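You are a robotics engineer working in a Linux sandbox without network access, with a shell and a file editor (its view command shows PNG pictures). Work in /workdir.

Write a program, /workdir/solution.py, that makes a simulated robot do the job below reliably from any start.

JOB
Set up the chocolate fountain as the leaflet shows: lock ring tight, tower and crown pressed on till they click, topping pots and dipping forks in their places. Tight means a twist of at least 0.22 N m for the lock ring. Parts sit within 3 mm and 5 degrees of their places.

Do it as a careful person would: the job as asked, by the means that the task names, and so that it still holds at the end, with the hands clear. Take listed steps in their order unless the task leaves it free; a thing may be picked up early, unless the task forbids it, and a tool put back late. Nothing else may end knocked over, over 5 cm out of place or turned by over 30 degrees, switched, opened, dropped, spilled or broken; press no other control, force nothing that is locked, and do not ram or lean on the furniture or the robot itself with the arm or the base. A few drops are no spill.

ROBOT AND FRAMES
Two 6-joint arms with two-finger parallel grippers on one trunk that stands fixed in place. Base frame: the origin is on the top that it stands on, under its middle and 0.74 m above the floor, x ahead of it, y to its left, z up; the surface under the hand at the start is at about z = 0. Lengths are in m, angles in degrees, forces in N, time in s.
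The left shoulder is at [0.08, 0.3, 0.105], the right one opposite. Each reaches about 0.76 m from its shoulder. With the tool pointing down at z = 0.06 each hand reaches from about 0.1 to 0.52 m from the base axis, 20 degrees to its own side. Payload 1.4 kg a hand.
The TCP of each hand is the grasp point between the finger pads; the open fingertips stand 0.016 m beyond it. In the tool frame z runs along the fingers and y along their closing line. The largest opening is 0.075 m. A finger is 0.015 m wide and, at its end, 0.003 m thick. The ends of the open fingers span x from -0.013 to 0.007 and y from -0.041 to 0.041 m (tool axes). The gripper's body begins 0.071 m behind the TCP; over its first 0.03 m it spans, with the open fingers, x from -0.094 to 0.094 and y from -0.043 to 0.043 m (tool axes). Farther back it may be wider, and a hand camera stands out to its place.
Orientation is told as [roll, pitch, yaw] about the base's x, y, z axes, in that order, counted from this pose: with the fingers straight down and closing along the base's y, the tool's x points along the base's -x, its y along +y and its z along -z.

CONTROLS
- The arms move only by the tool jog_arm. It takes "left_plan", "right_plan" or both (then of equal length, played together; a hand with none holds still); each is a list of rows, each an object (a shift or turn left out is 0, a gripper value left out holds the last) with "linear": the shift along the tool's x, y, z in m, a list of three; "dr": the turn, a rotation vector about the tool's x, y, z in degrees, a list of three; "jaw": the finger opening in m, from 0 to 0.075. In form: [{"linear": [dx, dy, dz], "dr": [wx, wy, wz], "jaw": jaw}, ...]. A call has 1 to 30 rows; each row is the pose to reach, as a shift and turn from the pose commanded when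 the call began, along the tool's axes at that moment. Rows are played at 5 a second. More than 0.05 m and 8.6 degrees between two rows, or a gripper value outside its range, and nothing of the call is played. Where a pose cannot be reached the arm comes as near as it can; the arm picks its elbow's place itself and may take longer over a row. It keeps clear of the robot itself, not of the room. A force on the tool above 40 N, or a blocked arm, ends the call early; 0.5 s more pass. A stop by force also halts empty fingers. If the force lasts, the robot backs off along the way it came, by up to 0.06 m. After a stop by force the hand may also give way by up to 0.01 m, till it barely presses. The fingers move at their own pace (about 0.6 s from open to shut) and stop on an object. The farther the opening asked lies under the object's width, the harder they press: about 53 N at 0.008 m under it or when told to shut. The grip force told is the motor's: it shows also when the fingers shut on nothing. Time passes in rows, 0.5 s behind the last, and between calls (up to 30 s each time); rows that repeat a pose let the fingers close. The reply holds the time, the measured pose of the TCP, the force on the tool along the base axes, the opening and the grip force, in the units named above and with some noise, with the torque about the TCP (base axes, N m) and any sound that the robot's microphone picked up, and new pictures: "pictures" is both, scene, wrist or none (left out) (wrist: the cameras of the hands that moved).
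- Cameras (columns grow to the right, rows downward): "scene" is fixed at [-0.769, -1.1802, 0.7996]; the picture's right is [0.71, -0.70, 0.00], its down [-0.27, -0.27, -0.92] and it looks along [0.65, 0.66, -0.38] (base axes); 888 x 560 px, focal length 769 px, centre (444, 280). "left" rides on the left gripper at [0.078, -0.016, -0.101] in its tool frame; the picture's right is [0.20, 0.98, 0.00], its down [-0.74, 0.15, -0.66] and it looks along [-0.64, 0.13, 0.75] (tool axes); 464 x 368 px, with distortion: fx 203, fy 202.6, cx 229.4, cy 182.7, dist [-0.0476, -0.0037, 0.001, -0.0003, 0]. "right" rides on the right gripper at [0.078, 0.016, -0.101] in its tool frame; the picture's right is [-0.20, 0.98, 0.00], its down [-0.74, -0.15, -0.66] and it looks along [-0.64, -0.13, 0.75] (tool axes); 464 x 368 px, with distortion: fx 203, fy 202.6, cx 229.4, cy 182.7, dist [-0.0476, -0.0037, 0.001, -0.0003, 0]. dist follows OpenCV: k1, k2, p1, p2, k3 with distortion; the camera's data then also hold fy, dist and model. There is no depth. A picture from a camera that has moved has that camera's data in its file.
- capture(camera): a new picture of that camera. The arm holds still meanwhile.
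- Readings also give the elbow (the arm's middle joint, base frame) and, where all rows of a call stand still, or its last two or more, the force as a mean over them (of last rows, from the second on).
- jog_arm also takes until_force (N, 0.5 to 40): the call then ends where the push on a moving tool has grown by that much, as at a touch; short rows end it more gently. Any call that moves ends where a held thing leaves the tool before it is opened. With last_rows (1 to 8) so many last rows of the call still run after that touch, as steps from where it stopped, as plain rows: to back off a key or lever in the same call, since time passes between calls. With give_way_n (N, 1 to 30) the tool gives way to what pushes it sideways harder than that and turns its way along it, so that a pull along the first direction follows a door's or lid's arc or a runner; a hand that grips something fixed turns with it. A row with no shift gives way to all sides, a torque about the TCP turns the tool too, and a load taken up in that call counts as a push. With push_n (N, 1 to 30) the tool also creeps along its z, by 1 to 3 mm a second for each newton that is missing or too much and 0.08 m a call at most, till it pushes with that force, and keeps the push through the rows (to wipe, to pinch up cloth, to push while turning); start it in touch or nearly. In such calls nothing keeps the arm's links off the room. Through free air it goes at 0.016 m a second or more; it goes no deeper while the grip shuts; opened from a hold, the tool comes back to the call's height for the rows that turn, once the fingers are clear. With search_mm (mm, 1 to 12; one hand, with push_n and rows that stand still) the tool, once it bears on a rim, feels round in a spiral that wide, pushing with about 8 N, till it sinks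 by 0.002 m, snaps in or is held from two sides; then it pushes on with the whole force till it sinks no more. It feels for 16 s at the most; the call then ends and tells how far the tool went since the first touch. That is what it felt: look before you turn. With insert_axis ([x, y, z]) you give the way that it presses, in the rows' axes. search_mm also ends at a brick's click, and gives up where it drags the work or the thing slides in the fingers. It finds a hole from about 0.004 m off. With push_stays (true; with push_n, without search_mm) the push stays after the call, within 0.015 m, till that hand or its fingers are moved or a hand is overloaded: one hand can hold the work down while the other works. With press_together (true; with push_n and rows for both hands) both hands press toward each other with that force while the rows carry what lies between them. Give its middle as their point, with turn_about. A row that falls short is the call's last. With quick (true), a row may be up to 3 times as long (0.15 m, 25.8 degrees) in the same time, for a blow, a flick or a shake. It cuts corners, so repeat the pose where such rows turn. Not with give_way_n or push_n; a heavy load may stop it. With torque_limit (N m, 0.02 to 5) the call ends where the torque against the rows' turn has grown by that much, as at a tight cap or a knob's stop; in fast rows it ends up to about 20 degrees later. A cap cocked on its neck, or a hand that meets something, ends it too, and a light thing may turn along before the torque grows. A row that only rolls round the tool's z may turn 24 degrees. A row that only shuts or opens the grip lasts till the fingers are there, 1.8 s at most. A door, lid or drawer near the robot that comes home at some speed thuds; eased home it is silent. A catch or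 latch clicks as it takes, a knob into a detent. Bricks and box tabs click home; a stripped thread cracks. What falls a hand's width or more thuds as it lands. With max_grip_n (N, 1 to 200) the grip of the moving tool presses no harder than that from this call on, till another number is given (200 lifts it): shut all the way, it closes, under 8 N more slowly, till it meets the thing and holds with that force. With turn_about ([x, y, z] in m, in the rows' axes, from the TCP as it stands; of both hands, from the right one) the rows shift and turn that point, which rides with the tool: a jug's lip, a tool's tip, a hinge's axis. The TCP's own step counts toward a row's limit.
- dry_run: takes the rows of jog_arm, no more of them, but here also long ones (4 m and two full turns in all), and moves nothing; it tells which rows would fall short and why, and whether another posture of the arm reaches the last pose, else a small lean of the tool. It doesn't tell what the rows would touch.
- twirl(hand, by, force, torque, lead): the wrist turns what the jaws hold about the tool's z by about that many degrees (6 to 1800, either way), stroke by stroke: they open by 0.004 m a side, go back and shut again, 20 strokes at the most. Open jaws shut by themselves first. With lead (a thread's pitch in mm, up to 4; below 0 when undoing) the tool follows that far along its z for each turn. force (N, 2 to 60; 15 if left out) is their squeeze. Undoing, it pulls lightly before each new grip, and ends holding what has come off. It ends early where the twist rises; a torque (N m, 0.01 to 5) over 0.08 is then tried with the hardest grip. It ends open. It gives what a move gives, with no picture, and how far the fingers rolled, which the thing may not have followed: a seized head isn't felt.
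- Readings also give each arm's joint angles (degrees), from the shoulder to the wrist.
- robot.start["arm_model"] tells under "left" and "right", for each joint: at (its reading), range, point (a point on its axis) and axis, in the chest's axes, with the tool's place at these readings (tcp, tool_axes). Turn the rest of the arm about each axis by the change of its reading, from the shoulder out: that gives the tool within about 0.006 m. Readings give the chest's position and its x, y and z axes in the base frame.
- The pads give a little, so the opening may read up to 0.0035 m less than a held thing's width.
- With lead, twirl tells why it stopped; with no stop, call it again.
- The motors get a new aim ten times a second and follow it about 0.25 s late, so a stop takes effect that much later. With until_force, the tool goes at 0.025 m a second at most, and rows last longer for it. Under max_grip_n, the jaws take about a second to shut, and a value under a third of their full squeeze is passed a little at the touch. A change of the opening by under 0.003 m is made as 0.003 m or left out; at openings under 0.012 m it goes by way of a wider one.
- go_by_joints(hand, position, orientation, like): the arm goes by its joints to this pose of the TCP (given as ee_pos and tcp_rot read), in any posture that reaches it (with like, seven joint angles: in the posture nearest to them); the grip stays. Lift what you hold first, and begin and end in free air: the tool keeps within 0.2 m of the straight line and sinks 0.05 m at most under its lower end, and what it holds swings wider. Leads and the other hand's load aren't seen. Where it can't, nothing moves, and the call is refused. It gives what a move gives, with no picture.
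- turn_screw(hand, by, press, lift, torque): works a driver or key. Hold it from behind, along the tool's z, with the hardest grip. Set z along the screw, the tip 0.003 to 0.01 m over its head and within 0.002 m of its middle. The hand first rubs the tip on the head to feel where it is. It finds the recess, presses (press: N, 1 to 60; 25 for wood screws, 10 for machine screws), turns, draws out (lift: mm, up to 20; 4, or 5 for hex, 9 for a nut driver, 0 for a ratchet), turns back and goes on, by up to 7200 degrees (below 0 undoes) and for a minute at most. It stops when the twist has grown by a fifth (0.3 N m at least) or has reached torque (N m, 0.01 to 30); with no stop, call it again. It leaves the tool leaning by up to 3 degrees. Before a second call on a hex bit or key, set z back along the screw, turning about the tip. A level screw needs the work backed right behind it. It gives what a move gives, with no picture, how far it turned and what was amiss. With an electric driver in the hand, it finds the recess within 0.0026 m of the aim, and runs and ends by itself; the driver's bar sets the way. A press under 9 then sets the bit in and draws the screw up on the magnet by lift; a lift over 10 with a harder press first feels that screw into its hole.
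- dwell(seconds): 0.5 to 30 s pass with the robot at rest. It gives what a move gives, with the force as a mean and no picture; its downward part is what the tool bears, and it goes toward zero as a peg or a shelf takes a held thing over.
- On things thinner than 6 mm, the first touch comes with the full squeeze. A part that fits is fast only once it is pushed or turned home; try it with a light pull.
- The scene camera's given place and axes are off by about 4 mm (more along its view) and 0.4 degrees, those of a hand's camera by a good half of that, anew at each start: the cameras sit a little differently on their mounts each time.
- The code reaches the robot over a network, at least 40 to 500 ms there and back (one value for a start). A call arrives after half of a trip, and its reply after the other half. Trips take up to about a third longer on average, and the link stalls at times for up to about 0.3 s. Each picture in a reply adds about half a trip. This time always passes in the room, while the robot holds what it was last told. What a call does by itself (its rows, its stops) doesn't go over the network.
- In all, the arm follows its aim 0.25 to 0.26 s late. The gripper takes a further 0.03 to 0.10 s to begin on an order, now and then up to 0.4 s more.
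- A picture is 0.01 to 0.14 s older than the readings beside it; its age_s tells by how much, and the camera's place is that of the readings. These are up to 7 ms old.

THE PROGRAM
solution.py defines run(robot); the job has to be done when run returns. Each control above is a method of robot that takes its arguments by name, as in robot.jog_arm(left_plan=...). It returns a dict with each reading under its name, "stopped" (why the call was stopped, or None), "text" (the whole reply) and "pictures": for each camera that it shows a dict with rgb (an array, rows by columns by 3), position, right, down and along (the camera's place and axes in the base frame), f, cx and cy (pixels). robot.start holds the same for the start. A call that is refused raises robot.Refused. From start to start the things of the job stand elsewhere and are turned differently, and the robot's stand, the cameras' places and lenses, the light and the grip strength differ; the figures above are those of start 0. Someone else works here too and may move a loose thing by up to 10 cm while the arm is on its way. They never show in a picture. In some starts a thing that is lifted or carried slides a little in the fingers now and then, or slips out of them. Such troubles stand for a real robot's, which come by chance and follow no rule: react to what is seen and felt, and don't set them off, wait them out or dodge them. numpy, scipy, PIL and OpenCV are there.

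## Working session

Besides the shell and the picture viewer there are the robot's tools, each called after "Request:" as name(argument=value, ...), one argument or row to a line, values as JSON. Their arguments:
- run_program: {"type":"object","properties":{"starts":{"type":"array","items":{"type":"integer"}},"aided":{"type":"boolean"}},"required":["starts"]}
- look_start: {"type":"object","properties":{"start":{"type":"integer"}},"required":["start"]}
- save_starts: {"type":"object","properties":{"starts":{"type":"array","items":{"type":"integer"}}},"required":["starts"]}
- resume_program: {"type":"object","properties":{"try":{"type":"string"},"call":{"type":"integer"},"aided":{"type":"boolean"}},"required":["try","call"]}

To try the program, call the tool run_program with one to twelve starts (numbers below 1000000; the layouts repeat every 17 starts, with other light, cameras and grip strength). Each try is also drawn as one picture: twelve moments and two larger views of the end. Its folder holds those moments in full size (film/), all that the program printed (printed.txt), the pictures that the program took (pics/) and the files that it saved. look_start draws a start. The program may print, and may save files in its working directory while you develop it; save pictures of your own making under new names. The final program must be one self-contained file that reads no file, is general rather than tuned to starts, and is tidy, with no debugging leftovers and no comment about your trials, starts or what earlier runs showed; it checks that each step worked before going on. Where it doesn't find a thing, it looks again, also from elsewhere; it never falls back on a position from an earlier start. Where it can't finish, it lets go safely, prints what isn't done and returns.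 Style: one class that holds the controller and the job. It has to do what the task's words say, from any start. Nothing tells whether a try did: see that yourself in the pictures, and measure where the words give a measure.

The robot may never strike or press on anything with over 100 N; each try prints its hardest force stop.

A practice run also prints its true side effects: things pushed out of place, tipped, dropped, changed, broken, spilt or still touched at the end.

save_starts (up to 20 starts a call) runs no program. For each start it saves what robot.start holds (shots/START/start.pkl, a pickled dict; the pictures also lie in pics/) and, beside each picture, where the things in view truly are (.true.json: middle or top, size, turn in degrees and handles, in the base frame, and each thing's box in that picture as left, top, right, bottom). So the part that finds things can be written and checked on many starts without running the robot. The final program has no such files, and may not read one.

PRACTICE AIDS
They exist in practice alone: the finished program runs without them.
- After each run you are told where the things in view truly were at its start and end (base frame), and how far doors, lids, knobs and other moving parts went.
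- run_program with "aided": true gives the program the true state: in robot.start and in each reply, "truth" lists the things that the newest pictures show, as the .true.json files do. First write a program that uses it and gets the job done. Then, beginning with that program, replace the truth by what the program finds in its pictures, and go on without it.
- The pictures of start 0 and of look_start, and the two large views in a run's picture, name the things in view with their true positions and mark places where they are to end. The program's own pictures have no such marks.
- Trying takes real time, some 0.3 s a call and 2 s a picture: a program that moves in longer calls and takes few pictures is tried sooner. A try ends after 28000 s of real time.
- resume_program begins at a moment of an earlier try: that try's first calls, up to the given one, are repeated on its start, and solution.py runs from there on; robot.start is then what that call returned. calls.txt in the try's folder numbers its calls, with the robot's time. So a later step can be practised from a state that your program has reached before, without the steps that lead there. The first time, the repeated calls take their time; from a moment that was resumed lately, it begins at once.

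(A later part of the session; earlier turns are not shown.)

```bash
cd /workdir; cat src/g_find.py src/h_plan.py
```

```text
    # ---- Finding things ----

    def visit(self, hand, options, cost):
        """Goes to the cheapest reachable row of joints and takes a picture there."""
        for q in options[np.argsort(cost)[:4]]:
            if self.travel(hand, q):
                return self.look(hand)
        return None

    def spot_base(self, view):
        """Seeks the base at each large pink patch of a picture, at any heading."""
        count, _, boxes, middles = cv2.connectedComponentsWithStats(np.uint8(self.colour_map(view, 'pink') > 0.5))
        camera, lens, best = self.camera(view), view.lens, None
        for patch in 1 + np.argsort(-boxes[1:, cv2.CC_STAT_AREA])[:3]:
            ray = camera[:3, :3] @ [*((middles[patch] - (lens['cx'], lens['cy'])) / lens['f']), 1]
            x, y, _ = camera[:3, 3] + ray * (60 - camera[2, 3]) / min(ray[2], -0.1)
            if boxes[patch, cv2.CC_STAT_AREA] < 600 or abs(y) > 330:
                continue
            steps = np.mgrid[-28:29:4, -28:29:4].reshape(2, -1)
            poses = shift(x + steps[0], y + steps[1], BOARD) @ turn('z', np.arange(0, 360, 4.0))[:, None]
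            seen = inverse(camera) @ poses
            merit = np.array([self.score(view, 'base', row[len(row) // 2], row, 3) for row in seen])
            for heading in np.argsort(-merit.max(1))[:5]:
                pose = poses[heading, merit[heading].argmax()]
                self.suppose('base', pose, (30, 30, 0.05, 0.02, 0.02, 5))
                fit = self.locate(view, 'base')
                if fit and (best is None or fit.share > best[0].share):
                    best = fit, pose
        self.anchor.pop('base', None)
        if best is None or best[0].share < 0.45:
            return False
        self.suppose('base', best[1], (30, 30, 0.05, 0.02, 0.02, 5))
        self.absorb(view, 'base', best[0])
        return True

    def find_base(self, hand):
        for target in ((240, 10, 50), (240, 100, 50), (240, -80, 50), (330, 10, 50)):
            options = self.viewpoints(hand, target, (300, 380), (0, 35))
            view = self.visit(hand, options, norm(options - self.joints(hand)))
            if view and self.spot_base(view):
                return True
        return False

    def calibrate(self, hand, count=8):
        """Learns an arm's errors from pictures of the base in widely differing postures; gives these pictures."""
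        options = self.viewpoints(hand, self.pose('base')[:3, 3] + (0, 0, 40), (210, 330), (0, 60), 12000)
        chosen, views = [np.argmin(norm(options - self.joints(hand)))], []
        while len(chosen) < count:
            chosen.append(np.argmax(norm((options[:, None] - options[chosen]) * (1, 1, 1, 1, 1, 0.5)).min(1)))
        while chosen:
            index = min(chosen, key=lambda i: norm(options[i] - self.joints(hand)))
            chosen.remove(index)
            view = self.visit(hand, options[[index]], [0])
            if view and self.observe(view, 'base'):
                views.append(view)
        return views

    def sample(self, view, image, points):
        """An image's values where these points of the room are seen, and how much each counts."""
        local = carry(inverse(self.camera(view)), points)
        pixels = self.project(view, local)
        return self.pick_pixels(image, pixels), self.pick_pixels(view.free, pixels) * (300 / norm(local)) ** 4

    def find_board(self, views):
        """Takes the wood's colour from behind the base, and lays the board where the pictures show most of it."""
        behind = self.pose('base')[:3, 3] + np.mgrid[90:200:10, -200:201:10, 0:1].reshape(3, -1).T
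        for hand in SIDE:
            samples = [self.sample(view, view.image, behind) for view in views if view.hand == hand]
            self.wood[hand] = np.median(self.hues(np.vstack([rgb[weight > 0] for rgb, weight in samples])), 0)
        grid = np.moveaxis(np.mgrid[0:800:4, -720:720:4, BOARD:BOARD + 1][..., 0], 0, -1)
        wood, total = 0, 0.05
        for view in views:
            view.maps.clear()
            fits, weight = self.sample(view, self.colour_map(view, 'wood'), grid)
            wood, total = wood + (fits - 0.45) * weight, total + weight
        merit = cv2.blur(wood / total, (BOARD_HALF[1] // 2, BOARD_HALF[0] // 2), borderType=cv2.BORDER_CONSTANT)
        self.board = grid[np.unravel_index(merit.argmax(), merit.shape)] * (1, 1, 0)

    def park(self, hand):
        return norm(self.joints(hand) - PARKED) < 5 or self.travel(hand, PARKED)

    def make_way(self, hand):
        """Parks the other arm."""
        self.witness = None
        return self.park(OTHER[hand])

    def quality(self, view, cameras, points):
        """How poorly each camera pose shows each point, in mm of an upright view's distance."""
        around = np.array([(0, 0, 0), (18, 0, 0), (-18, 0, 0), (0, 18, 0), (0, -18, 0)])
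        local = carry(inverse(cameras), (points + around[:, None]).reshape(-1, 3))
        local = local.reshape(local.shape[:-2] + (5, -1, 3))
        shows = self.pick_pixels(view.free, self.project(view, local)).all(-2)
        above = np.maximum(cameras[..., 2, 3, None] - points[:, 2], 1)
        return np.where(shows, norm(local[..., 0, :, :]) ** 2 / above, np.inf)

    def survey(self, hand, points, most=11):
        """Takes pictures from above till each point shows well in several of them."""
        last = self.look(hand)
        targets = points[self.random.choice(len(points), 30)]
        options = np.vstack([self.viewpoints(hand, target, (170, 300), (0, 45), 500) for target in targets])[:900]
        worth = lambda view, cameras: np.clip((600 - self.quality(view, cameras, points)) / 300, 0, 1)
        shown = np.array([worth(last, camera) for camera in self.links(hand, options)[-1] @ self.mount[hand]])
        wanted, views = np.ones(len(points)), []
        while len(views) < most and len(options) and (shown @ wanted).max() > 0.012 * len(points):
            gain = shown @ wanted
            view = self.visit(hand, options, norm(options - self.joints(hand)) / 1500 - gain / gain.max())
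            if view is None:
                break
            self.observe(view, 'base')
            views.append(view)
            wanted *= 1 - 0.8 * worth(view, self.camera(view))
            fresh = norm(options - view.q) > 15
            options, shown = options[fresh], shown[fresh]
        return views

    def sweep(self, cells):
        """Surveys these cells of the table, low and high, each with the hand on its side."""
        across = cells[:, 1] if len(cells) > 60 else np.full(len(cells), cells[:, 1].mean())
        views = []
        for hand, side in reversed(SIDE.items()):
            own = cells[side * across > 0]
            if len(own) and self.make_way(hand):
                views += self.survey(hand, np.vstack([np.c_[own, np.full(len(own), z)] for z in (20.0, 95.0)]))
        return views

    def cells(self, beyond):
        """The middles of 40 mm cells that cover the board and so much round it."""
        x, y = np.add(BOARD_HALF, beyond)
        return self.board[:2] + np.mgrid[20 - x:x:40, 20 - y:y:40].reshape(2, -1).T

    def best_views(self, views, points, count):
        """For each point, the pictures that show it best: near, steep and clear of the hand."""
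        costs = np.array([self.quality(view, camera, points) for view, camera in views]).T
        return [[views[i] for i in np.argsort(row)[:count] if row[i] < 900] for row in costs]

    def attitudes(self, name, fallen):
        """The ways a thing may rest with its middle over the origin, each with its spread."""
        middle = self.model[name].middle
        if fallen:
            tip, height = LYING[name]
            return [(shift(0, 0, BOARD + height) @ turn('z', heading) @ turn('y', tip) @ shift(*-middle),
                     (4, 4, 1.5, 2, 2, 5)) for heading in range(0, 360, 8)]
        if name == 'auger':
            return [(shift(0, 0, BOARD) @ turn('z', spin), (3, 3, 0.7, 1, 1, 25)) for spin in range(0, 360, 60)]
        if name in SEATS:
            return [(shift(0, 0, BOARD - 1), (6, 6, 3, 8, 8, 0.1))]
        if name in HOLES:
            return [(shift(0, 0, BOARD + 5), (3, 3, 0.7, 5, 5, 0.1))]
        return [(shift(0, 0, BOARD), (3, 3, 0.7, 0.5, 0.5, 0.1))]

    def candidates(self, name, views, attitudes, cells):
        """The likeliest distinct poses of a thing in these cells."""
        model, found = self.model[name], []
        others = [other for other in self.anchor if self.bearer[other] not in SIDE]
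        taken = [(self.middle(other), self.model[other].radius) for other in others]
        steps = np.mgrid[-18:20:4, -18:20:4, 0:1].reshape(3, -1).T
        centres = np.c_[cells, np.full(len(cells), carry(attitudes[0][0], model.spots)[:, 2].mean())]
        for centre, chosen in zip(centres, self.best_views(views, centres, 4)):
            middles = centre + steps
            room = np.min([self.things_gap(middles, others), self.fixed_gap(middles) + 2 * self.board_doubt,
                           *(norm(middles - at) - 0.7 * radius for at, radius in taken)], 0)
            middles = middles[room > 0.7 * model.radius]
            if not (len(middles) and chosen):
                continue
            core = np.mean([self.sample(view, self.colour_map(view, model.colour), middles)[0] for view, _ in chosen], 0)
            for attitude, spread in attitudes if core.max() > 0.2 else ():
                poses = shift(middles[:, 0], middles[:, 1], 0) @ attitude
                seen = [inverse(camera) @ poses for _, camera in chosen]
                tint = np.mean([self.tint(view, name, row) for (view, _), row in zip(chosen, seen)], 0)
                if tint.max() > 0.3:
                    best = tint > 0.7 * tint.max()
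                    merit = np.mean([self.score(view, name, row[tint.argmax()], row[best], 2)
                                     for (view, _), row in zip(chosen, seen)], 0)
                    found.append((merit.max(), poses[best][merit.argmax()], spread))
        distinct = []
        for _, pose, spread in sorted(found, key=lambda entry: -entry[0])[:200]:
            if all(norm(pose[:3, 3] - other[:3, 3]) > 12 for other, _ in distinct):
                distinct.append((pose, spread))
        return distinct[:4 + len(attitudes) // 8]

    def try_pose(self, name, views, pose, spread):
        """How well the pictures bear out a thing near this pose, and the pose that fits best."""
        kept = self.state.copy(), self.spread.copy(), dict(self.anchor)
        self.suppose(name, pose, spread)
        merits = []
        for view, camera in self.best_views(views, carry(pose, self.model[name].spots).mean(0)[None], 4)[0]:
            self.loosen(view.hand, 0)
            fit = self.locate(view, name)
            if fit:
                if not merits:
                    self.unsettle(name, (15, 15, 0, 0, 0, 0))
                merits.append(fit.share * min(1, 0.3 + self.tint(view, name, fit.seen)) - 0.004 * fit.surprise)
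                self.absorb(view, name, fit)
        pose = self.pose(name)
        self.state, self.spread, self.anchor = kept
        return sum(merits) / (len(merits) + 0.3), pose

    def adopt(self, name, views, guesses, least=0.33, bearer=None):
        """Keeps the guess of a thing's pose that the pictures bear out best, if that is well enough."""
        tries = [(*self.try_pose(name, views, pose, spread), spread) for pose, spread in guesses]
        merit, pose, spread = max(tries, key=lambda entry: entry[0], default=(0, None, None))
        if merit > least:
            self.suppose(name, pose, spread, bearer)
        return merit > least

    def search(self, name, views, cells):
        """Seeks a thing on the table in these pictures, and keeps it if it's there."""
        for view in views:
            view.maps.clear()
        views = [(view, self.camera(view)) for view in views]
        return any(self.adopt(name, views, self.candidates(name, views, self.attitudes(name, fallen), cells))
                   for fallen in (False, True)[:1 + (name in LYING)])

    def search_base(self, name):
        """Seeks a thing in its place, or caught above it, straight or cocked."""
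        way, middle, place = PLACES[name], self.model[name].middle, self.place(name)
        tilts = [np.eye(4)] + [turn('z', side) @ turn('y', tilt) for side in range(0, 360, 60) for tilt in (14, 30)]
        poses = [place @ shift(*middle) @ up(gate - 5, tilt) @ shift(*-middle) for gate in way.gates for tilt in tilts]
        guesses = [(place, (2, 2, 3, 2, 2, 30)), (self.last_seen[name], (3, 3, 3, 4, 4, 10))]
        hand = 'left' if place[1, 3] > 0 else 'right'
        points = carry(place, middle + np.mgrid[-10:11:20, -10:11:20, 0:way.gates[0]:5].reshape(3, -1).T)
        views = [(view, self.camera(view)) for view in self.make_way(hand) and self.survey(hand, points, 4) or ()]
        return views and (self.adopt(name, views, guesses, 0.42, 'base')
                          or self.adopt(name, views, guesses + [(pose, (3, 3, 4, 7, 7, 10)) for pose in poses], 0.36, 'base'))

    def forget(self, name):
        """Gives up the estimate of a thing that isn't where it should be."""
        self.last_seen[name] = self.pose(name)
        del self.anchor[name]
        self.bearer[name] = None

    def find(self, name):
        """Looks anew for a thing: where it was, round there, then all over the board and round it."""
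        areas = [self.cells(30), self.cells(110)]
        if name in self.last_seen:
            was = self.last_seen[name][:2, 3]
            if norm(was - self.place(name)[:2, 3]) < 40 and self.search_base(name):
                return True
            areas.insert(0, areas[1][norm(areas[1] - was) < 150])
        return (any(self.search(name, self.sweep(cells), cells) for cells in areas)
                or name in self.last_seen and self.search_base(name))

    # ---- Choosing grips ----

    def place(self, name):
        """The pose that a thing has when it's mounted."""
        return self.pose('base') @ shift(*PLACES[name].at)

    def rate(self, hand, tools, opening, heights):
        """How comfortably the hand moves between two heights over each of these tool poses."""
        q = self.solve(hand, up(np.linspace(*heights, 4)[:, None], tools))
        room = self.joint_room(hand, q).min(0)
        rating = np.minimum(3 * (room - 3), 20)
        able = rating > 0
        if able.any():
            free = self.clearance(hand, q[:, able].reshape(-1, 6), opening, beside=PARKED).reshape(4, -1).min(0)
            rating[able] = np.minimum(rating[able], free)
        rating = rating + 2 * np.minimum(rating - 4, 0) - abs(q[0, :, 4] - 90) / 25 - abs(q[0, :, 5]) / 50
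        return np.where(able, rating, -np.inf)

    def best_spin(self, hand, name, pose, grip, heights=(0, LIFT)):
        """The best way round to hold a thing that is at this pose: its rating and the thing's pose."""
        kept = self.state.copy(), self.spread.copy(), dict(self.anchor), dict(self.bearer)
        self.suppose(name, pose, np.zeros(6))
        poses = pose @ turn('z', np.arange(0, 360, 5.0))
        rating = self.rate(hand, poses @ grip.pose, grip.opening, heights)
        if pose[2, 3] < 40 and norm(pose[:3, 3] - self.place(name)[:3, 3]) > 20:
            eyes = up(20, poses @ grip.pose @ self.mount[hand])[:, :3, 3]
            rating -= np.clip(12 - self.sight(eyes, self.middle(name), name), 0, 12)
        if lean(pose) > 45:
            rating[abs((poses @ grip.pose)[:, 2, 1]) > 0.3] = -np.inf
            rating -= 15 * abs((poses @ grip.pose)[:, 2, 1])
        self.state, self.spread, self.anchor, self.bearer = kept
        return rating.max(), poses[rating.argmax()]

    def sift(self, name, pose, choices, heights=(0, LIFT)):
        """Those choices of a hand and a grip that also do for a thing at this pose, the best first."""
        kept = []
        for choice in choices:
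            rating, spun = self.best_spin(choice.hand, name, pose, choice.grip, heights)
            ratings = choice.ratings + [rating]
            if rating > -18:
                kept.append(SimpleNamespace(hand=choice.hand, grip=choice.grip, ratings=ratings,
                                            spun=choice.spun if choice.ratings else spun,
                                            merit=min(ratings) + sum(ratings) / 10 - choice.grip.cost))
        return sorted(kept, key=lambda choice: -choice.merit)

    def choices(self, name, pose, ways=None, heights=(0, LIFT)):
        """The hands and grips that can hold a thing at this pose, the best first."""
        return self.sift(name, pose, [SimpleNamespace(hand=hand, grip=grip, ratings=[])
                                      for hand in SIDE for grip in ways or GRIPS[name]], heights)

    def stopovers(self, name, holders):
        """Free poses on the board from which a thing gets to its place with ease, each with
        the best of these choices for putting it down there. The awkward ones come last."""
        way, model = PLACES[name], self.model[name]
        final = self.choices(name, self.place(name), heights=(way.end, way.clear))
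        enough = min(EASY, final[0].merit - 3) if final else EASY
        final = [choice for choice in final if choice.merit > enough - 2]
        lying = name in HOLES or (name in LYING and lean(self.pose(name)) > 45)
        attitudes = [pose for pose, _ in self.attitudes(name, True)[::4]] if lying else [shift(0, 0, BOARD)]
        spots = self.board + np.mgrid[-130:131:20, -360:361:20, 0:1].reshape(3, -1).T
        poses = shift(*spots.T)[:, None] @ np.array(attitudes)
        points = carry(poses, model.points[::len(model.points) // 24])
        others = [other for other in self.anchor if other != name]
        room = np.minimum(self.things_gap(points, others), self.fixed_gap(points)).min(2)
        room[(abs(points - self.board)[..., :2] > BOARD_HALF).any((2, 3))] = 0
        home = (350, 80 * SIDE[holders[0].hand], 0)
        merit = np.minimum(room, 45).mean(1) - norm(spots - home) / 15
        left, awkward = (room > 8).any(1), []
        for _ in range(12):
            best = np.argmax(np.where(left, merit, -np.inf))
            options = [(choice, pose) for pose in poses[best, left[best] & (room[best] > 8)]
                       for choice in self.sift(name, pose, holders)[:1]]
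            left &= norm(spots - spots[best]) > 45
            for choice, pose in sorted(options, key=lambda option: -option[0].merit):
                if any(onward.merit > enough for onward in self.sift(name, pose, final)):
                    if choice.ratings[-1] > 6:
                        yield choice, pose
                    else:
                        awkward.append((choice, pose))
        yield from sorted(awkward, key=lambda option: -option[0].merit)

    def plan(self, name):
        """The hand and grip that take a thing to its place, or to a stopover if that is awkward; or None."""
        way = PLACES[name]
        first = self.choices(name, self.pose(name))
        best = self.sift(name, self.place(name), first, (way.end, way.clear))[:1]
        self.detour = False
        if first and not (best and best[0].merit > min(EASY, first[0].merit) - 4):
            for choice, _ in self.stopovers(name, first):
                if not best or choice.merit > best[0].merit + 4:
                    self.detour = True
                    return choice
        return best[0] if best else None
```

```bash
cd /workdir; cat src/i_handle.py src/j_job.py src/z_run.py
```

```text
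    # ---- Taking and placing ----

    def miss(self, name, goal):
        """How far a thing's foot is beside and above a goal, and how much it leans."""
        between = inverse(goal) @ self.pose(name)
        return norm(between[:2, 3]), between[2, 3], lean(between)

    def grasps(self, hand):
        """Whether the fingers stand as far apart as their grip should have them."""
        return abs(self.opening(hand) + 1 - self.hold[hand].width) < min(0.6 * self.hold[hand].width, 6)

    def survey_fountain(self, view, but):
        """Measures the base and what is mounted on it."""
        seen = [self.observe(view, name) for name in list(self.anchor)
                if name != but and 'base' in (name, self.bearer[name])]
        if not any(seen):
            self.measure(view, 'base')

    def measure(self, view, name):
        """Like observe, but allows for a thing that has shifted or slid in the fingers."""
        there = self.observe(view, name, 0.43 if name == 'base' else 0.34)
        if there is False:
            spread = self.spread.copy()
            self.unsettle(name, (4, 1, 4, 3, 10, 3) if self.bearer[name] in SIDE
                          else (5, 5, 0, 0, 0, 3) if name == 'base' else (6, 6, 1, 1, 1, 4))
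            there = self.observe(view, name, 0.47)
            if not there:
                self.spread = spread
        return there

    def watch(self, hand, name):
        """Measures one thing and the fountain, from the side too if there's a witness; tells as observe does."""
        if self.bearer[name] in SIDE:
            self.unsettle(name, (0.3, 0.1, 0.3, 0.3, 1, 0.3))
        view, sideways = self.look(hand), False
        if self.witness:
            side = self.look(self.witness)
            self.survey_fountain(side, name)
            sideways = self.measure(side, name)
        there = self.measure(view, name)
        self.survey_fountain(view, name)
        return sideways or there

    def post(self, name, goal):
        """Sends the idle hand to be a witness, from the side, of how the held thing comes to its goal."""
        hand = self.bearer[name]
        idle, point = OTHER[hand], up(PLACES[name].gates[-1] + 15, goal)[:3, 3]
        view, lowered = self.look(idle), self.solve(hand, self.bring(name, goal))
        options = self.random.uniform(JOINT_LOW, JOINT_HIGH, (200, 6))
        for scatter in (50, 25, 12, 6):
            options = np.repeat(options[:4 * scatter], 150, 0)
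            options += scatter * self.random.normal(size=options.shape)
            options = options[self.joint_room(idle, options) > 5]
            cameras = self.links(idle, options)[-1] @ self.mount[idle]
            pixels = self.project(view, carry(inverse(cameras), point + np.outer((-35, 0, 35), (0, 0, 1))))
            away = cameras[:, :3, 3] - point
            cost = (abs(norm(away) - 170) / 150 - 2 * abs(away @ self.pose(hand)[:3, 1]) / norm(away)
                    + (away[:, 2] / norm(away) - 0.4) ** 2 * 8 + norm(options - view.q) / 200
                    + norm(pixels[:, 1] - (view.lens['cx'], view.lens['cy'] / 2)) / 400
                    + 3 * (~self.pick_pixels(view.free, pixels)).sum(1))
            best = np.argsort(cost)[:1500]
            options, cost, eyes = options[best], cost[best], point + away[best]
            free = np.minimum(self.clearance(idle, options), self.clearance(idle, options, beside=lowered))
            cost += np.maximum(28 - free, 0) / 4 + (self.clearance(idle, (options + view.q) / 2) < 0)
            if name not in STACKED:
                cost += np.clip(15 - self.sight(eyes, point, name), 0, 15) / 3
            options, cost = options[np.argsort(cost)], np.sort(cost)
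        if any(self.travel(idle, q) for q in options[cost < 3][:40:10]):
            self.witness = idle
            self.unsettle(name, (1, 0.2, 1, 0.5, 5, 0.5))
        self.say('post', self.witness, cost[0], options[0])

    def reach(self, name, choice, lift=LIFT):
        """Brings the open fingers down round a thing by sight; tells whether they got there."""
        hand, grip = choice.hand, choice.grip
        tool = lambda: respin(self.pose(name), choice.spun) @ grip.pose
        self.jaw[hand], self.hold[hand] = grip.opening, grip
        if not (self.make_way(hand) and self.travel(hand, self.solve(hand, up(lift, tool())))):
            return False
        if not self.bearer[name]:
            self.unsettle(name, (3, 3, 0.5, 0.5, 0.5, 0.5))
        for height in (26, 4):
            there = self.watch(hand, name)
            if there is None:
                there = height < 26 or self.bearer[name] or name in self.last_seen
            if not (there and self.joint_room(hand, self.solve(hand, tool())) > 1.5
                    and self.settle(hand, up(height, tool()), 1.5)):
                self.glide(hand, up(lift - height, self.pose(hand)))
                self.forget(name)
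                return False
        return self.glide(hand, tool())

    def grasp(self, name, choice):
        """Grips a thing; tells whether it's between the fingers."""
        hand = choice.hand
        if not self.reach(name, choice):
            return False
        self.grip(hand, 0)
        self.say('gap', self.opening(hand), choice.grip.width, untwist(inverse(respin(self.pose(name), choice.spun) @ choice.grip.pose) @ self.pose(hand)))
        if self.grasps(hand):
            return True
        self.grip(hand, choice.grip.opening)
        self.glide(hand, up(LIFT, self.pose(hand)))
        self.forget(name)
        return False

    def take(self, name, choice):
        """Picks a thing up, clear of the fountain if it was on it."""
        hand = choice.hand
        if self.grasp(name, choice):
            self.taken_from = self.pose(name)
            beside, above, _ = self.miss(name, self.place(name))
            self.suppose(name, self.pose(name), (1.5, 1.5, 1.5, 2, 4, 2), hand)
            if 2 < lean(self.taken_from) < 25:
                self.glide(hand, self.bring(name, up(-11, shift(*self.taken_from[:3] @ (0, 0, 14, 1)))), 3)
            self.glide(hand, up(PLACES[name].clear - above if beside < 20 else LIFT, self.aimed(hand)), 8)
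            if self.grasps(hand):
                self.watch(hand, name)

    def bring(self, name, goal):
        """The tool's pose that has the held thing at a goal, spun as it is now."""
        now = self.pose(name)
        return respin(goal, now) @ inverse(now) @ self.pose(self.bearer[name])

    def present_grip(self, name):
        hand = self.bearer[name]
        return SimpleNamespace(pose=inverse(self.pose(name)) @ self.pose(hand), opening=self.hold[hand].opening, cost=0)

    def hover(self, name, goal, way):
        """Carries the held thing to above a goal; tells whether it got there."""
        hand, grip = self.bearer[name], self.present_grip(name)
        rating, spun = self.best_spin(hand, name, goal, grip, (way.end, way.clear))
        return rating > -30 and self.travel(hand, self.solve(hand, up(way.clear + 3, spun @ grip.pose)))

    def align(self, name, goal):
        """Brings the held thing to where goal() says, by sight; tells whether it got there."""
        hand = self.bearer[name]
        for _ in range(3):
            self.settle(hand, self.bring(name, goal()))
            if not (self.grasps(hand) and self.watch(hand, name)):
                return False
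            beside, above, tilt = self.miss(name, goal())
            self.say('align', beside, above, tilt, self.rel(name))
            if beside < 1.1 and abs(above) < 1.8 and tilt < 1.5:
                break
        return beside < 2.5 and abs(above) < 3

    def sink(self, name, goal, high, low):
        """Lowers the held thing from one height over a goal toward another; tells the height it came to."""
        hand = self.bearer[name]
        heights = np.r_[high, high, np.arange(high, low, -3.0), low, low]
        self.trace(hand, up(heights, self.bring(name, goal)), 1.5 * (heights == low))
        self.watch(hand, name)
        self.say('sink', low, self.miss(name, goal), self.reading[hand + '_force'], self.rel(name))
        return self.miss(name, goal)[1]

    def pass_gate(self, name, goal, gate, end):
        """Tries a narrow part with light touches round the goal; tells how far aside it went in, or None."""
        hand = self.bearer[name]
        x, y, _ = self.middle(name) - (self.pose(hand) @ self.mount[hand])[:3, 3]
        for size, angle in TRIALS:
            aside = shift(size * cos(atan(y, x) + angle), size * sin(atan(y, x) + angle), 0)
            if self.sink(name, aside @ goal(), gate, max(gate - 11, end)) < gate - 7:
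                return aside
            if not self.grasps(hand):
                break
        return None

    def hook(self, name, goal):
        """Works a tight bore over the tower's top: tilted, it's drawn against the tower, then levelled."""
        hand, (poses, push) = self.bearer[name], weave(HOOKING, MOUTH)
        sides = turn('z', np.arange(0, 360, 30))
        q = self.solve(hand, self.bring(name, goal() @ sides @ poses[0]))
        ease = np.minimum(self.clearance(hand, q, self.hold[hand].opening), 20) - norm(q - self.joints(hand)) / 5
        for side in sides[np.argsort(-ease)[:3]]:
            if not self.align(name, lambda: goal() @ side @ poses[0]):
                break
            self.trace(hand, self.bring(name, goal() @ side @ poses), push)
            self.watch(hand, name)
            self.say('hook', self.miss(name, goal()), self.reading[hand + '_force'], self.rel(name))
            if self.miss(name, goal())[1] < PLACES[name].end + 1:
                return True
            self.glide(hand, up(8, self.pose(hand)))
        return False

    def prop(self, name, goal):
        """Lowers a fork along one wall of its hole, so that it has little room to lean when it's let go."""
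        hand, (poses, push) = self.bearer[name], weave(PROPPING)
        x, y, _ = (inverse(goal) @ self.pose(hand))[:3, 1]
        self.trace(hand, self.bring(name, goal @ turn('z', atan(y, x)) @ poses), push)
        self.watch(hand, name)
        self.say('prop', self.miss(name, goal), self.reading[hand + '_force'], self.rel(name))
        return self.miss(name, goal)[1] < 4

    def lower(self, name, goal, way):
        """Takes the held thing down through the gates of its berth; tells whether it came home."""
        aside = np.eye(4)
        if not self.watch(self.bearer[name], name):
            return False
        if name == 'small tier':
            return self.hook(name, goal)
        for gate in way.gates:
            if not self.align(name, lambda: aside @ up(gate, goal())):
                return False
            if gate == way.end:
                return True
            aside = self.pass_gate(name, goal, gate, way.end)
            if aside is None:
                return False
        if name in HOLES:
            return self.prop(name, aside @ goal())
        return gate - 13 < way.end or self.sink(name, aside @ goal(), gate - 11, way.end) < way.end + 5

    def release(self, hand, name, goal, bearer):
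        """Lets go, draws the hand back and looks whether the thing is at the goal or where it was let go."""
        guesses = [respin(goal, self.pose(name)), self.pose(name)]
        self.glide(hand, self.pose(hand))
        self.grip(hand, self.hold[hand].opening)
        self.suppose(name, guesses[0], np.zeros(6), bearer)
        self.glide(hand, up(LIFT - 15, self.pose(hand)))
        view, shares = self.look(hand), []
        self.survey_fountain(view, name)
        for guess in guesses:
            self.suppose(name, guess, (2, 2, 3, 3, 3, 2), bearer)
            fit = self.locate(view, name)
            shares.append(fit.share if fit else 0)
        self.suppose(name, guesses[np.argmax(shares)], (2, 2, 3, 3, 3, 2), bearer)
        self.say('released', np.round(shares, 2).tolist())
        if not self.observe(view, name, 0.36):
            self.forget(name)

    def put(self, name, again):
        """Puts the held thing in its place, or else on a free spot of the board."""
        hand, way = self.bearer[name], PLACES[name]
        goal = lambda: self.place(name)
        if self.detour or not self.hover(name, goal(), way):
            self.detour = False
            self.set_aside(name)
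            return
        if (again or name in STACKED or name in HOLES) and not self.witness:
            self.post(name, goal())
        if self.lower(name, goal, way):
            if any(grip is self.hold[hand] for grip in PRESSING.get(name, ())):
                self.push_home(hand, name)
            self.release(hand, name, self.place(name), 'base')
        else:
            self.glide(hand, up(way.clear + 3 - self.miss(name, goal())[1], self.pose(hand)), 6)

    def set_aside(self, name):
        """Puts the held thing down on a stopover, or else where it came from."""
        hand, way = self.bearer[name], berth(None, 25, (10,))
        holder = SimpleNamespace(hand=hand, grip=self.present_grip(name), ratings=[])
        for _, spot in chain(self.stopovers(name, [holder]), [(holder, self.taken_from)]):
            if not self.grasps(hand):
                return
            if self.hover(name, spot, way):
                self.watch(hand, name)
                self.align(name, lambda: up(10, spot))
                self.sink(name, spot, 10, -2)
                self.release(hand, name, spot, None)
                return

    def fetch(self, name):
        choice = self.plan(name)
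        self.say('fetch', name, self.detour, choice and repr((choice.hand, round(choice.merit), round(atan(choice.grip.pose[0, 2], -choice.grip.pose[2, 2])), choice.grip.width)))
        if choice:
            self.take(name, choice)
        else:
            self.forget(name)

    # ---- Fastening ----

    def twist_ring(self, hand, angle, **options):
        """Turns the gripped lock ring along its thread, clockwise for a positive angle."""
        axis, angles = self.pose('lock ring'), np.linspace(0, angle, 2 + int(angle / 7.6))[1:]
        turned = axis @ up(-PITCH * angles / 360, turn('z', -angles)) @ inverse(axis)
        return self.trace(hand, turned @ self.aimed(hand), **options)

    def swing(self, hand):
        """The tool's poses in the longest clockwise stroke that a hand can give the lock ring."""
        grip = GRIPS['lock ring'][0]
        tools = self.pose('lock ring') @ turn('z', -np.arange(0, 720, 7.5)) @ grip.pose
        q = self.solve(hand, tools)
        unable = (self.joint_room(hand, q) < 4) | (self.clearance(hand, q, grip.opening, beside=PARKED) < 0)
        return max(np.split(tools, np.flatnonzero(unable)), key=len)[1:30]

    def stroke(self, hand):
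        """Takes the lock ring afresh and turns it as far as the wrist goes; tells whether it came tight."""
        tools = self.swing(hand)
        now = np.argmin(norm(untwist(inverse(self.pose(hand)) @ tools)[:, 3:]))
        self.trace(hand, tools[now::-1])
        self.settle(hand, tools[0], 1.5)
        self.grip(hand, 0)
        tight = False
        if self.grasps(hand) and not self.twist_ring(hand, 7.5 * (len(tools) - 1), push=2, torque_limit=0.25):
            for _ in range(8):
                self.twist_ring(hand, 3)
                tight = self.reading[hand + '_moment'][2] > TIGHT
                self.say('creep', repr(self.reading[hand + '_moment'][2]))
                if tight:
                    break
        self.say('stroke', len(tools), self.reading[hand + '_moment'], self.joints(hand), self.rel('lock ring'))
        self.glide(hand, self.pose(hand))
        self.grip(hand, self.hold[hand].opening)
        return tight

    def tighten(self, name):
        """Screws the lock ring down; tells whether it's tight on the basin."""
        choices = self.choices(name, self.pose(name), GRIPS[name][:1], (0, 30))
        choice = max(choices, key=lambda choice: len(self.swing(choice.hand)) + choice.merit / 4, default=None)
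        if not (choice and self.reach(name, choice, 30)):
            return False
        hand, tight = choice.hand, False
        for _ in range(14):
            tight = self.stroke(hand)
            self.unsettle(name, (0.2, 0.2, 1, 0.2, 0.2, 0))
            self.unsettle('base', (0.5, 0.5, 0, 0, 0, 0.5))
            if not self.watch(hand, name) or tight:
                break
        self.glide(hand, up(30, self.pose(hand)))
        return tight and self.miss(name, self.place(name))[1] < 3

    def clicked(self, name):
        """Whether the clicks heard so far tell that the tower, or both tower and crown, are home."""
        return self.sounds.count('snap') - self.sounds.count('pop') > list(PRESSING).index(name)

    def push_home(self, hand, name):
        """Pushes what the fingers hold straight down, harder and harder, till it clicks."""
        tool, push = self.pose(hand), 0
        while push < 32 and not self.clicked(name):
            if not self.trace(hand, [tool] * 5, push + np.array([2, 4, 6, 8, 8])):
                break
            push += 8
        self.say('pressed', push, self.sounds, self.reading[hand + '_force'], untwist(inverse(tool) @ self.pose(hand)))
        if push:
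            self.trace(hand, [tool] * 4, np.linspace(push, 0, 5)[1:])

    def press(self, name):
        """Grips the tower or the crown from above and pushes it home; tells whether it has clicked."""
        if not self.clicked(name):
            choices = self.choices(name, self.pose(name), PRESSING[name])
            if choices and self.grasp(name, choices[0]):
                self.push_home(choices[0].hand, name)
                self.release(choices[0].hand, name, self.place(name), 'base')
        return self.clicked(name) and name in self.anchor

    # ---- The job ----

    def prepare(self):
        """Finds the base, learns the arms' errors on it and seeks the parts; tells whether all were found."""
        if not any(self.make_way(hand) and self.find_base(hand) for hand in SIDE):
            return False
        self.find_board([view for hand in SIDE if self.make_way(hand) for view in self.calibrate(hand)])
        self.board_doubt = 6.0
        views = self.sweep(self.cells(30))
        for name in SOUGHT:
            if not (self.search(name, views, self.cells(50 if name in SEATS else 10)) or self.find(name)):
                return False
        return True

    def seated(self, name):
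        """Whether a thing is seen in its place, though perhaps not yet fast."""
        beside, above, tilt = self.miss(name, self.place(name))
        return beside < 5 and above < (10 if name == 'lock ring' else 6 if name in PRESSING else 3.5) and tilt < 5.5

    def install(self, name):
        """Does whatever a thing needs next till it's in its place and fast; tells whether it is."""
        fasten = {'lock ring': self.tighten, 'tower': self.press, 'crown': self.press}.get(name)
        tries = 0
        for _ in range(16):
            hand = self.bearer.get(name)
            if name not in self.anchor:
                if not self.find(name):
                    break
            elif hand in SIDE and not self.grasps(hand):
                self.forget(name)
            elif hand in SIDE:
                self.put(name, tries > 0)
                tries += 1
            elif not self.seated(name):
                self.fetch(name)
            elif not fasten or fasten(name):
                self.suppose(name, respin(self.place(name), self.pose(name)), (0.5, 0.5, 1, 0.5, 0.5, 5), 'base')
                return True
        return False

    def retire(self):
        """Puts down what a hand still holds and takes both hands clear."""
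        for hand in SIDE:
            name = self.held(hand)
            if name:
                self.set_aside(name)
            self.park(hand)

    def work(self):
        undone = list(PLACES)
        try:
            if self.prepare():
                while undone and self.install(undone[0]):
                    undone.pop(0)
        except self.robot.Refused as refusal:
            print('A call was refused:', refusal)
        self.retire()
        print('Not done: ' + ', '.join(undone) if undone else 'The fountain is set up.')


def run(robot):
    Fountain(robot).work()
```

```bash
cd /workdir; cat dev/mk.sh dev/ed.py dev/devkit.py dev/x7.py dev/t12.py dev/t31.py
```

```text
#!/bin/bash
# mk.sh [test.py]: builds solution.py (with the dev kit and a test if given)
cd /workdir; cat src/[a-y]_*.py > dev/core.py
if [ -n "$1" ]; then cat dev/core.py dev/devkit.py $1 > solution.py; else cat dev/core.py src/z_run.py > solution.py; fi
cat dev/core.py dev/devkit.py > dev/kit.py
def full(path): return '/workdir/' + (path if '/' in path else 'src/' + path.removesuffix('.py') + '.py')
def sub(path, a, b):
    path = full(path); s = open(path).read(); assert a in s, (path, a); open(path, 'w').write(s.replace(a, b, 1))
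def between(path, a, b, new):
    """replaces from a up to (not including) b; b None = to the end"""
    path = full(path); s = open(path).read(); i = s.index(a); j = len(s) if b is None else s.index(b, i + 1); open(path, 'w').write(s[:i] + new + s[j:])


import pickle, time, resource, traceback
cv2.setNumThreads(1)
np.set_printoptions(precision=1, suppress=True, linewidth=200, legacy='1.25')
TRUE = {'base': 'fountain base', 'basin': 'fountain basin', 'tower': 'fountain tower', 'crown': 'fountain crown', 'white pot': 'white topping pot', 'pink pot': 'pink topping pot',
        'red fork': 'red dipping fork', 'teal fork': 'teal dipping fork', 'yellow fork': 'yellow dipping fork'}
class Enough(Exception): pass
class Spy:
    def __init__(s, robot, dev): s.r, s.dev, s.start, s.Refused = robot, dev, robot.start, getattr(robot, 'Refused', Enough)
    def __getattr__(s, k):
        def call(**a):
            d = s.dev
            if d.calls >= d.limit: raise Enough()
            r = getattr(s.r, k)(**a); d.calls += 1; d.note_truth(r); d.last = r
            if k == 'capture': d.now = {t['name']: t for t in r.get('truth') or []}
            odd = {x: r[x] for x in r if not x.startswith(('left_', 'right_', 'chest')) and 'joints allow' not in x and x not in ('taken', 'stops so far', 'stopped', 'text', 'time_s', 'pictures', 'truth')}
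            if odd or r.get('stopped'): d.say('!!', k, r.get('stopped'), odd)
            return r
        return call
class Dev(Fountain):
    witness = None; quiet = False; limit = 900; helped = True; clock = 0; phase = ''; merits = (); until = None
    def __init__(s, robot):
        s.log = open('dev.txt', 'w'); s.truth = {}; s.t0 = time.time(); s.calls = 0; s.now = {}; s.first = dict(robot.start)
        s.store = open('views.pkl', 'wb'); pickle.dump(s.first, s.store)
        super().__init__(Spy(robot, s)); s.note_truth(robot.start)
    def say(s, *a): print(f'[{s.calls}]', *[round(float(x), 1) if isinstance(x, (float, np.floating)) else np.array(x) if isinstance(x, tuple) else x for x in a], file=s.log, flush=True)
    def note_truth(s, r):
        for t in r.get('truth') or []: s.truth[t['name']] = t
    def true(s, name): return s.truth.get(TRUE.get(name, name))
    def look(s, hand):
        v = super().look(hand); v.n = s.calls; v.truth = s.now; v.phase = s.phase
        v.gap = s.opening(hand); pickle.dump(dict(vars(v), maps={}, image=None, free=np.packbits(v.free), before=s.memory()), s.store); s.store.flush(); return v
    def memory(s): return dict(state=s.state.copy(), spread=np.float32(s.spread), anchor=dict(s.anchor), bearer=dict(s.bearer), board=s.board, board_doubt=s.board_doubt, reading={k: x for k, x in s.reading.items() if k.startswith(('left', 'right'))})
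    def observe(s, view, name, *a, **k):
        s.fit = None; ok = super().observe(view, name, *a, **k); f = s.fit
        if not s.quiet and name == getattr(s, 'focus', None) and not ok: s.say(f"  {view.hand[0]} {name}: NO", f"{f.share:.2f} n{f.count} s{f.surprise:.0f}" if f else 'unseen', s.rel(name))
        return ok
    def watch(s, hand, name):
        s.focus = name; ok = super().watch(hand, name); s.focus = None; return ok
    def locate(s, view, name): s.fit = super().locate(view, name); return s.fit
    def rel(s, name):
        """estimate and truth, both relative to the base"""
        t, b = s.true(name), s.true('base'); e = s.middle(name) - s.pose('base')[:3, 3] * [1, 1, 0]
        if not (t and b): return f'{e} lean {lean(s.pose(name)):.1f}'
        tr = 1000 * (np.array(t['centre']) - np.array(b['centre']) * [1, 1, 0])
        return f"{e} lean {lean(s.pose(name)):.1f} true {tr.round().astype(int)} {t['tilt']}" + ('' if TRUE.get(name, name) in s.now else ' (old)')
    def fat(s, v):
        v = SimpleNamespace(**v); v.image = cv2.GaussianBlur(v.lens['rgb'].astype(np.float32), (0, 0), 0.7); v.free = s.uncovered(v, inverse(v.mount), v.gap) if v.free is None else np.unpackbits(v.free).reshape(368, 464) > 0; return v
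    def check(s, tag):
        D = {k: x for k, x in vars(s).items() if k not in ('log', 'robot', 'model', 'store', 'last', 'first', 'prepare')}
        pickle.dump(D, open(f'ck_{s.calls}.pkl', 'wb'))
    @classmethod
    def resume(cls, robot, run, call):
        import glob
        folder = glob.glob(f'/workdir/runs/{run}*')[0]
        s = cls.__new__(cls); vars(s).update(pickle.load(open(f'{folder}/ck_{call}.pkl', 'rb'))); s.log = open('dev.txt', 'w'); s.robot = Spy(robot, s); s.t0 = time.time()
        s.first = pickle.load(open(f'{folder}/views.pkl', 'rb')); s.store = open('views.pkl', 'wb'); pickle.dump(s.first, s.store)
        s.lag = {h: np.zeros(6) for h in SIDE}; s.model = {name: s.build(**shape) for name, shape in SHAPES.items()}; s.prepare = lambda: True
        return s
    def true_middle(s, n):
        return 1000 * np.array(s.true(n)['centre']) + (s.pose('base')[:3, 3] - 1000 * np.array(s.true('base')['centre'])) * [1, 1, 0]
    def try_pose(s, name, *a):
        r = super().try_pose(name, *a); s.merits += ((r[0], carry(r[1], s.model[name].middle[None])[0]),); return r
    def survey(s, *a, **k):
        s.phase = 'survey'; r = super().survey(*a, **k); s.phase = ''; return r
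    def search(s, n, views, cells):
        s.merits = (); t0 = time.process_time(); ok = super().search(n, views, cells); t = s.true(n)
        if not (t and s.true('base')):
            s.say('SEARCH', n, ok, [round(100 * m) for m in sorted([m for m, _ in s.merits])[::-1][:3]], s.rel(n) if ok else ''); return ok
        c = s.true_middle(n); good = max([m for m, p in s.merits if norm(p - c) < 9], default=0); bad = max([m for m, p in s.merits if norm(p - c) >= 9], default=0)
        right = ok and norm(s.middle(n) - c) < 12
        s.say('SEARCH', n, f'{100 * good:.0f}/{100 * bad:.0f} {time.process_time() - t0:.0f}s', '' if right else f'WRONG {s.rel(n) if ok else t["centre"]}')
        if not right and s.helped and t['tilt'] < 45:
            s.suppose(n, shift(*(c - s.model[n].middle)), s.attitudes(n, False)[0][1]); return True
        return ok
    def search_base(s, n):
        s.merits = (); ok = super().search_base(n); s.say('SEARCH BASE', n, bool(ok), [round(100 * m) for m, _ in s.merits], s.rel(n) if ok else ''); return ok
    def forget(s, n):
        s.say('FORGET', n, s.rel(n)); super().forget(n); s.lost = getattr(s, 'lost', []) + [n]
        if s.lost.count(n) > 4: raise Enough()
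    def route(s, *a, **k):
        t0 = time.process_time(); r = super().route(*a, **k)
        with open('routes.pkl', 'ab') as f: pickle.dump((s.calls, a, {k: x for k, x in s.memory().items() if k != 'spread'}, r, time.process_time() - t0), f)
        if r is None: s.say('NO ROUTE', a[0], a[2], s.joints(a[0]), a[1], s.clearance(a[0], np.array([s.joints(a[0]), a[1]]), load=s.load(a[0])))
        return r
    def prepare(s):
        ok = super().prepare(); s.done = []; s.check(f'prepare {ok}'); return ok and s.until != 'prepare'
    def install(s, n):
        if n in s.done: return True
        if s.until in s.done: raise Enough()
        ok = super().install(n); s.say('INSTALL', n, ok, s.rel(n) if n in s.anchor else '')
        if ok: s.done.append(n)
        s.check(n); return ok
    def take_reply(s, r): s.clock = r.get('time_s'); super().take_reply(r)
    def go(s, **k):
        vars(s).update(k)
        try: s.work(); s.check('end')
        except Enough: s.say('ENOUGH')
        except Exception: s.say('CRASH', traceback.format_exc())
def run(robot):
    Dev(robot).go(limit=950, helped=False)
from off import *
from lay import lay
import sys
def world(s, head=90):
    d=fresh(s); T=lay(s); d.floor=48; d.board_doubt=4
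    for h in SIDE: put(d,h,np.array([-15, -35, 85, 70, 90, 0.0]))
    a=np.array(T['auger']['centre'])*1000; d.board=a*[1,1,0]+[-65,135,0]
    for n in SHAPES:
        t=T.get(TRUE.get(n,n))
        if t is None:
            k={'red fork':-42,'yellow fork':0,'teal fork':42}[n]; t=dict(centre=(d.board+[137,-360+k,66])/1000,yaw=0,tilt=0)
        c=np.array(t['centre'])*1000
        if n=='base': P=shift(c[0],c[1],8)@turn('z',t['yaw'])
        elif n=='tower' and t['tilt']: P=shift(*c)@turn('z',t['yaw']+head)@turn('y',94.8)@shift(0,0,-60)
        else: P=shift(*c)@turn('y',t['tilt'])@shift(*-d.model[n].middle)
        d.suppose(n,P,np.zeros(6))
    return d
tag=lambda c: f"{c.hand[0]}{c.merit:.0f}@{atan(c.grip.pose[0,2],-c.grip.pose[2,2]):.0f}"+(f"w{c.grip.width}" if c.grip.width in (31,36,41,46) else '') if c else 'NONE'
if __name__=='__main__':
  for s in map(int,sys.argv[1:]):
    d=world(s); out=[]; t0=time.time()
    for n in PLACES:
        c=d.plan(n); t=tag(c)
        if d.detour:
            spot=next(p for p in d.stopovers(n) if d.sift(n,p,[c])); d.suppose(n,spot,np.zeros(6)); t=f"[{t}>{tag(d.plan(n))}]"
        d.suppose(n,d.place(n),np.zeros(6),'base')
        if n in PRESSING: t+='+'+tag(d.choices(n,d.pose(n),PRESSING[n])[0])
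        if n=='lock ring': t+='+'+'/'.join(str(len(d.swing(h))) for h in SIDE)
        out.append(f"{n[:2]}:"+t)
    print(s,*out,f'{time.time()-t0:.0f}s',flush=True)
from off import *
import sys
for run in sys.argv[1:]:
    d=load(run); T={}
    for v in d.raw: T.update(v['truth'])
    b=T['fountain base']; B=shift(*(1000*np.array(b['centre'])*[1,1,0]))@turn('z',b['yaw']); out=[]
    for n in [*HOLES,*SEATS]:
        t=T[TRUE[n]]; p=carry(inverse(B),1000*np.array([t['centre']]))[0]-(*PLACES[n].at[:2],0)
        out.append(f"{n[:2]} {p} {norm(p[:2]):.1f} t{t['tilt']}")
    print(run[-7:],*out,sep=' | ')
print(T[TRUE['yellow fork']]); print(d.first['truth'][0]); print([ (t['name'],t['tilt']) for t in d.first['truth'] if 'fork' in t['name']])
```

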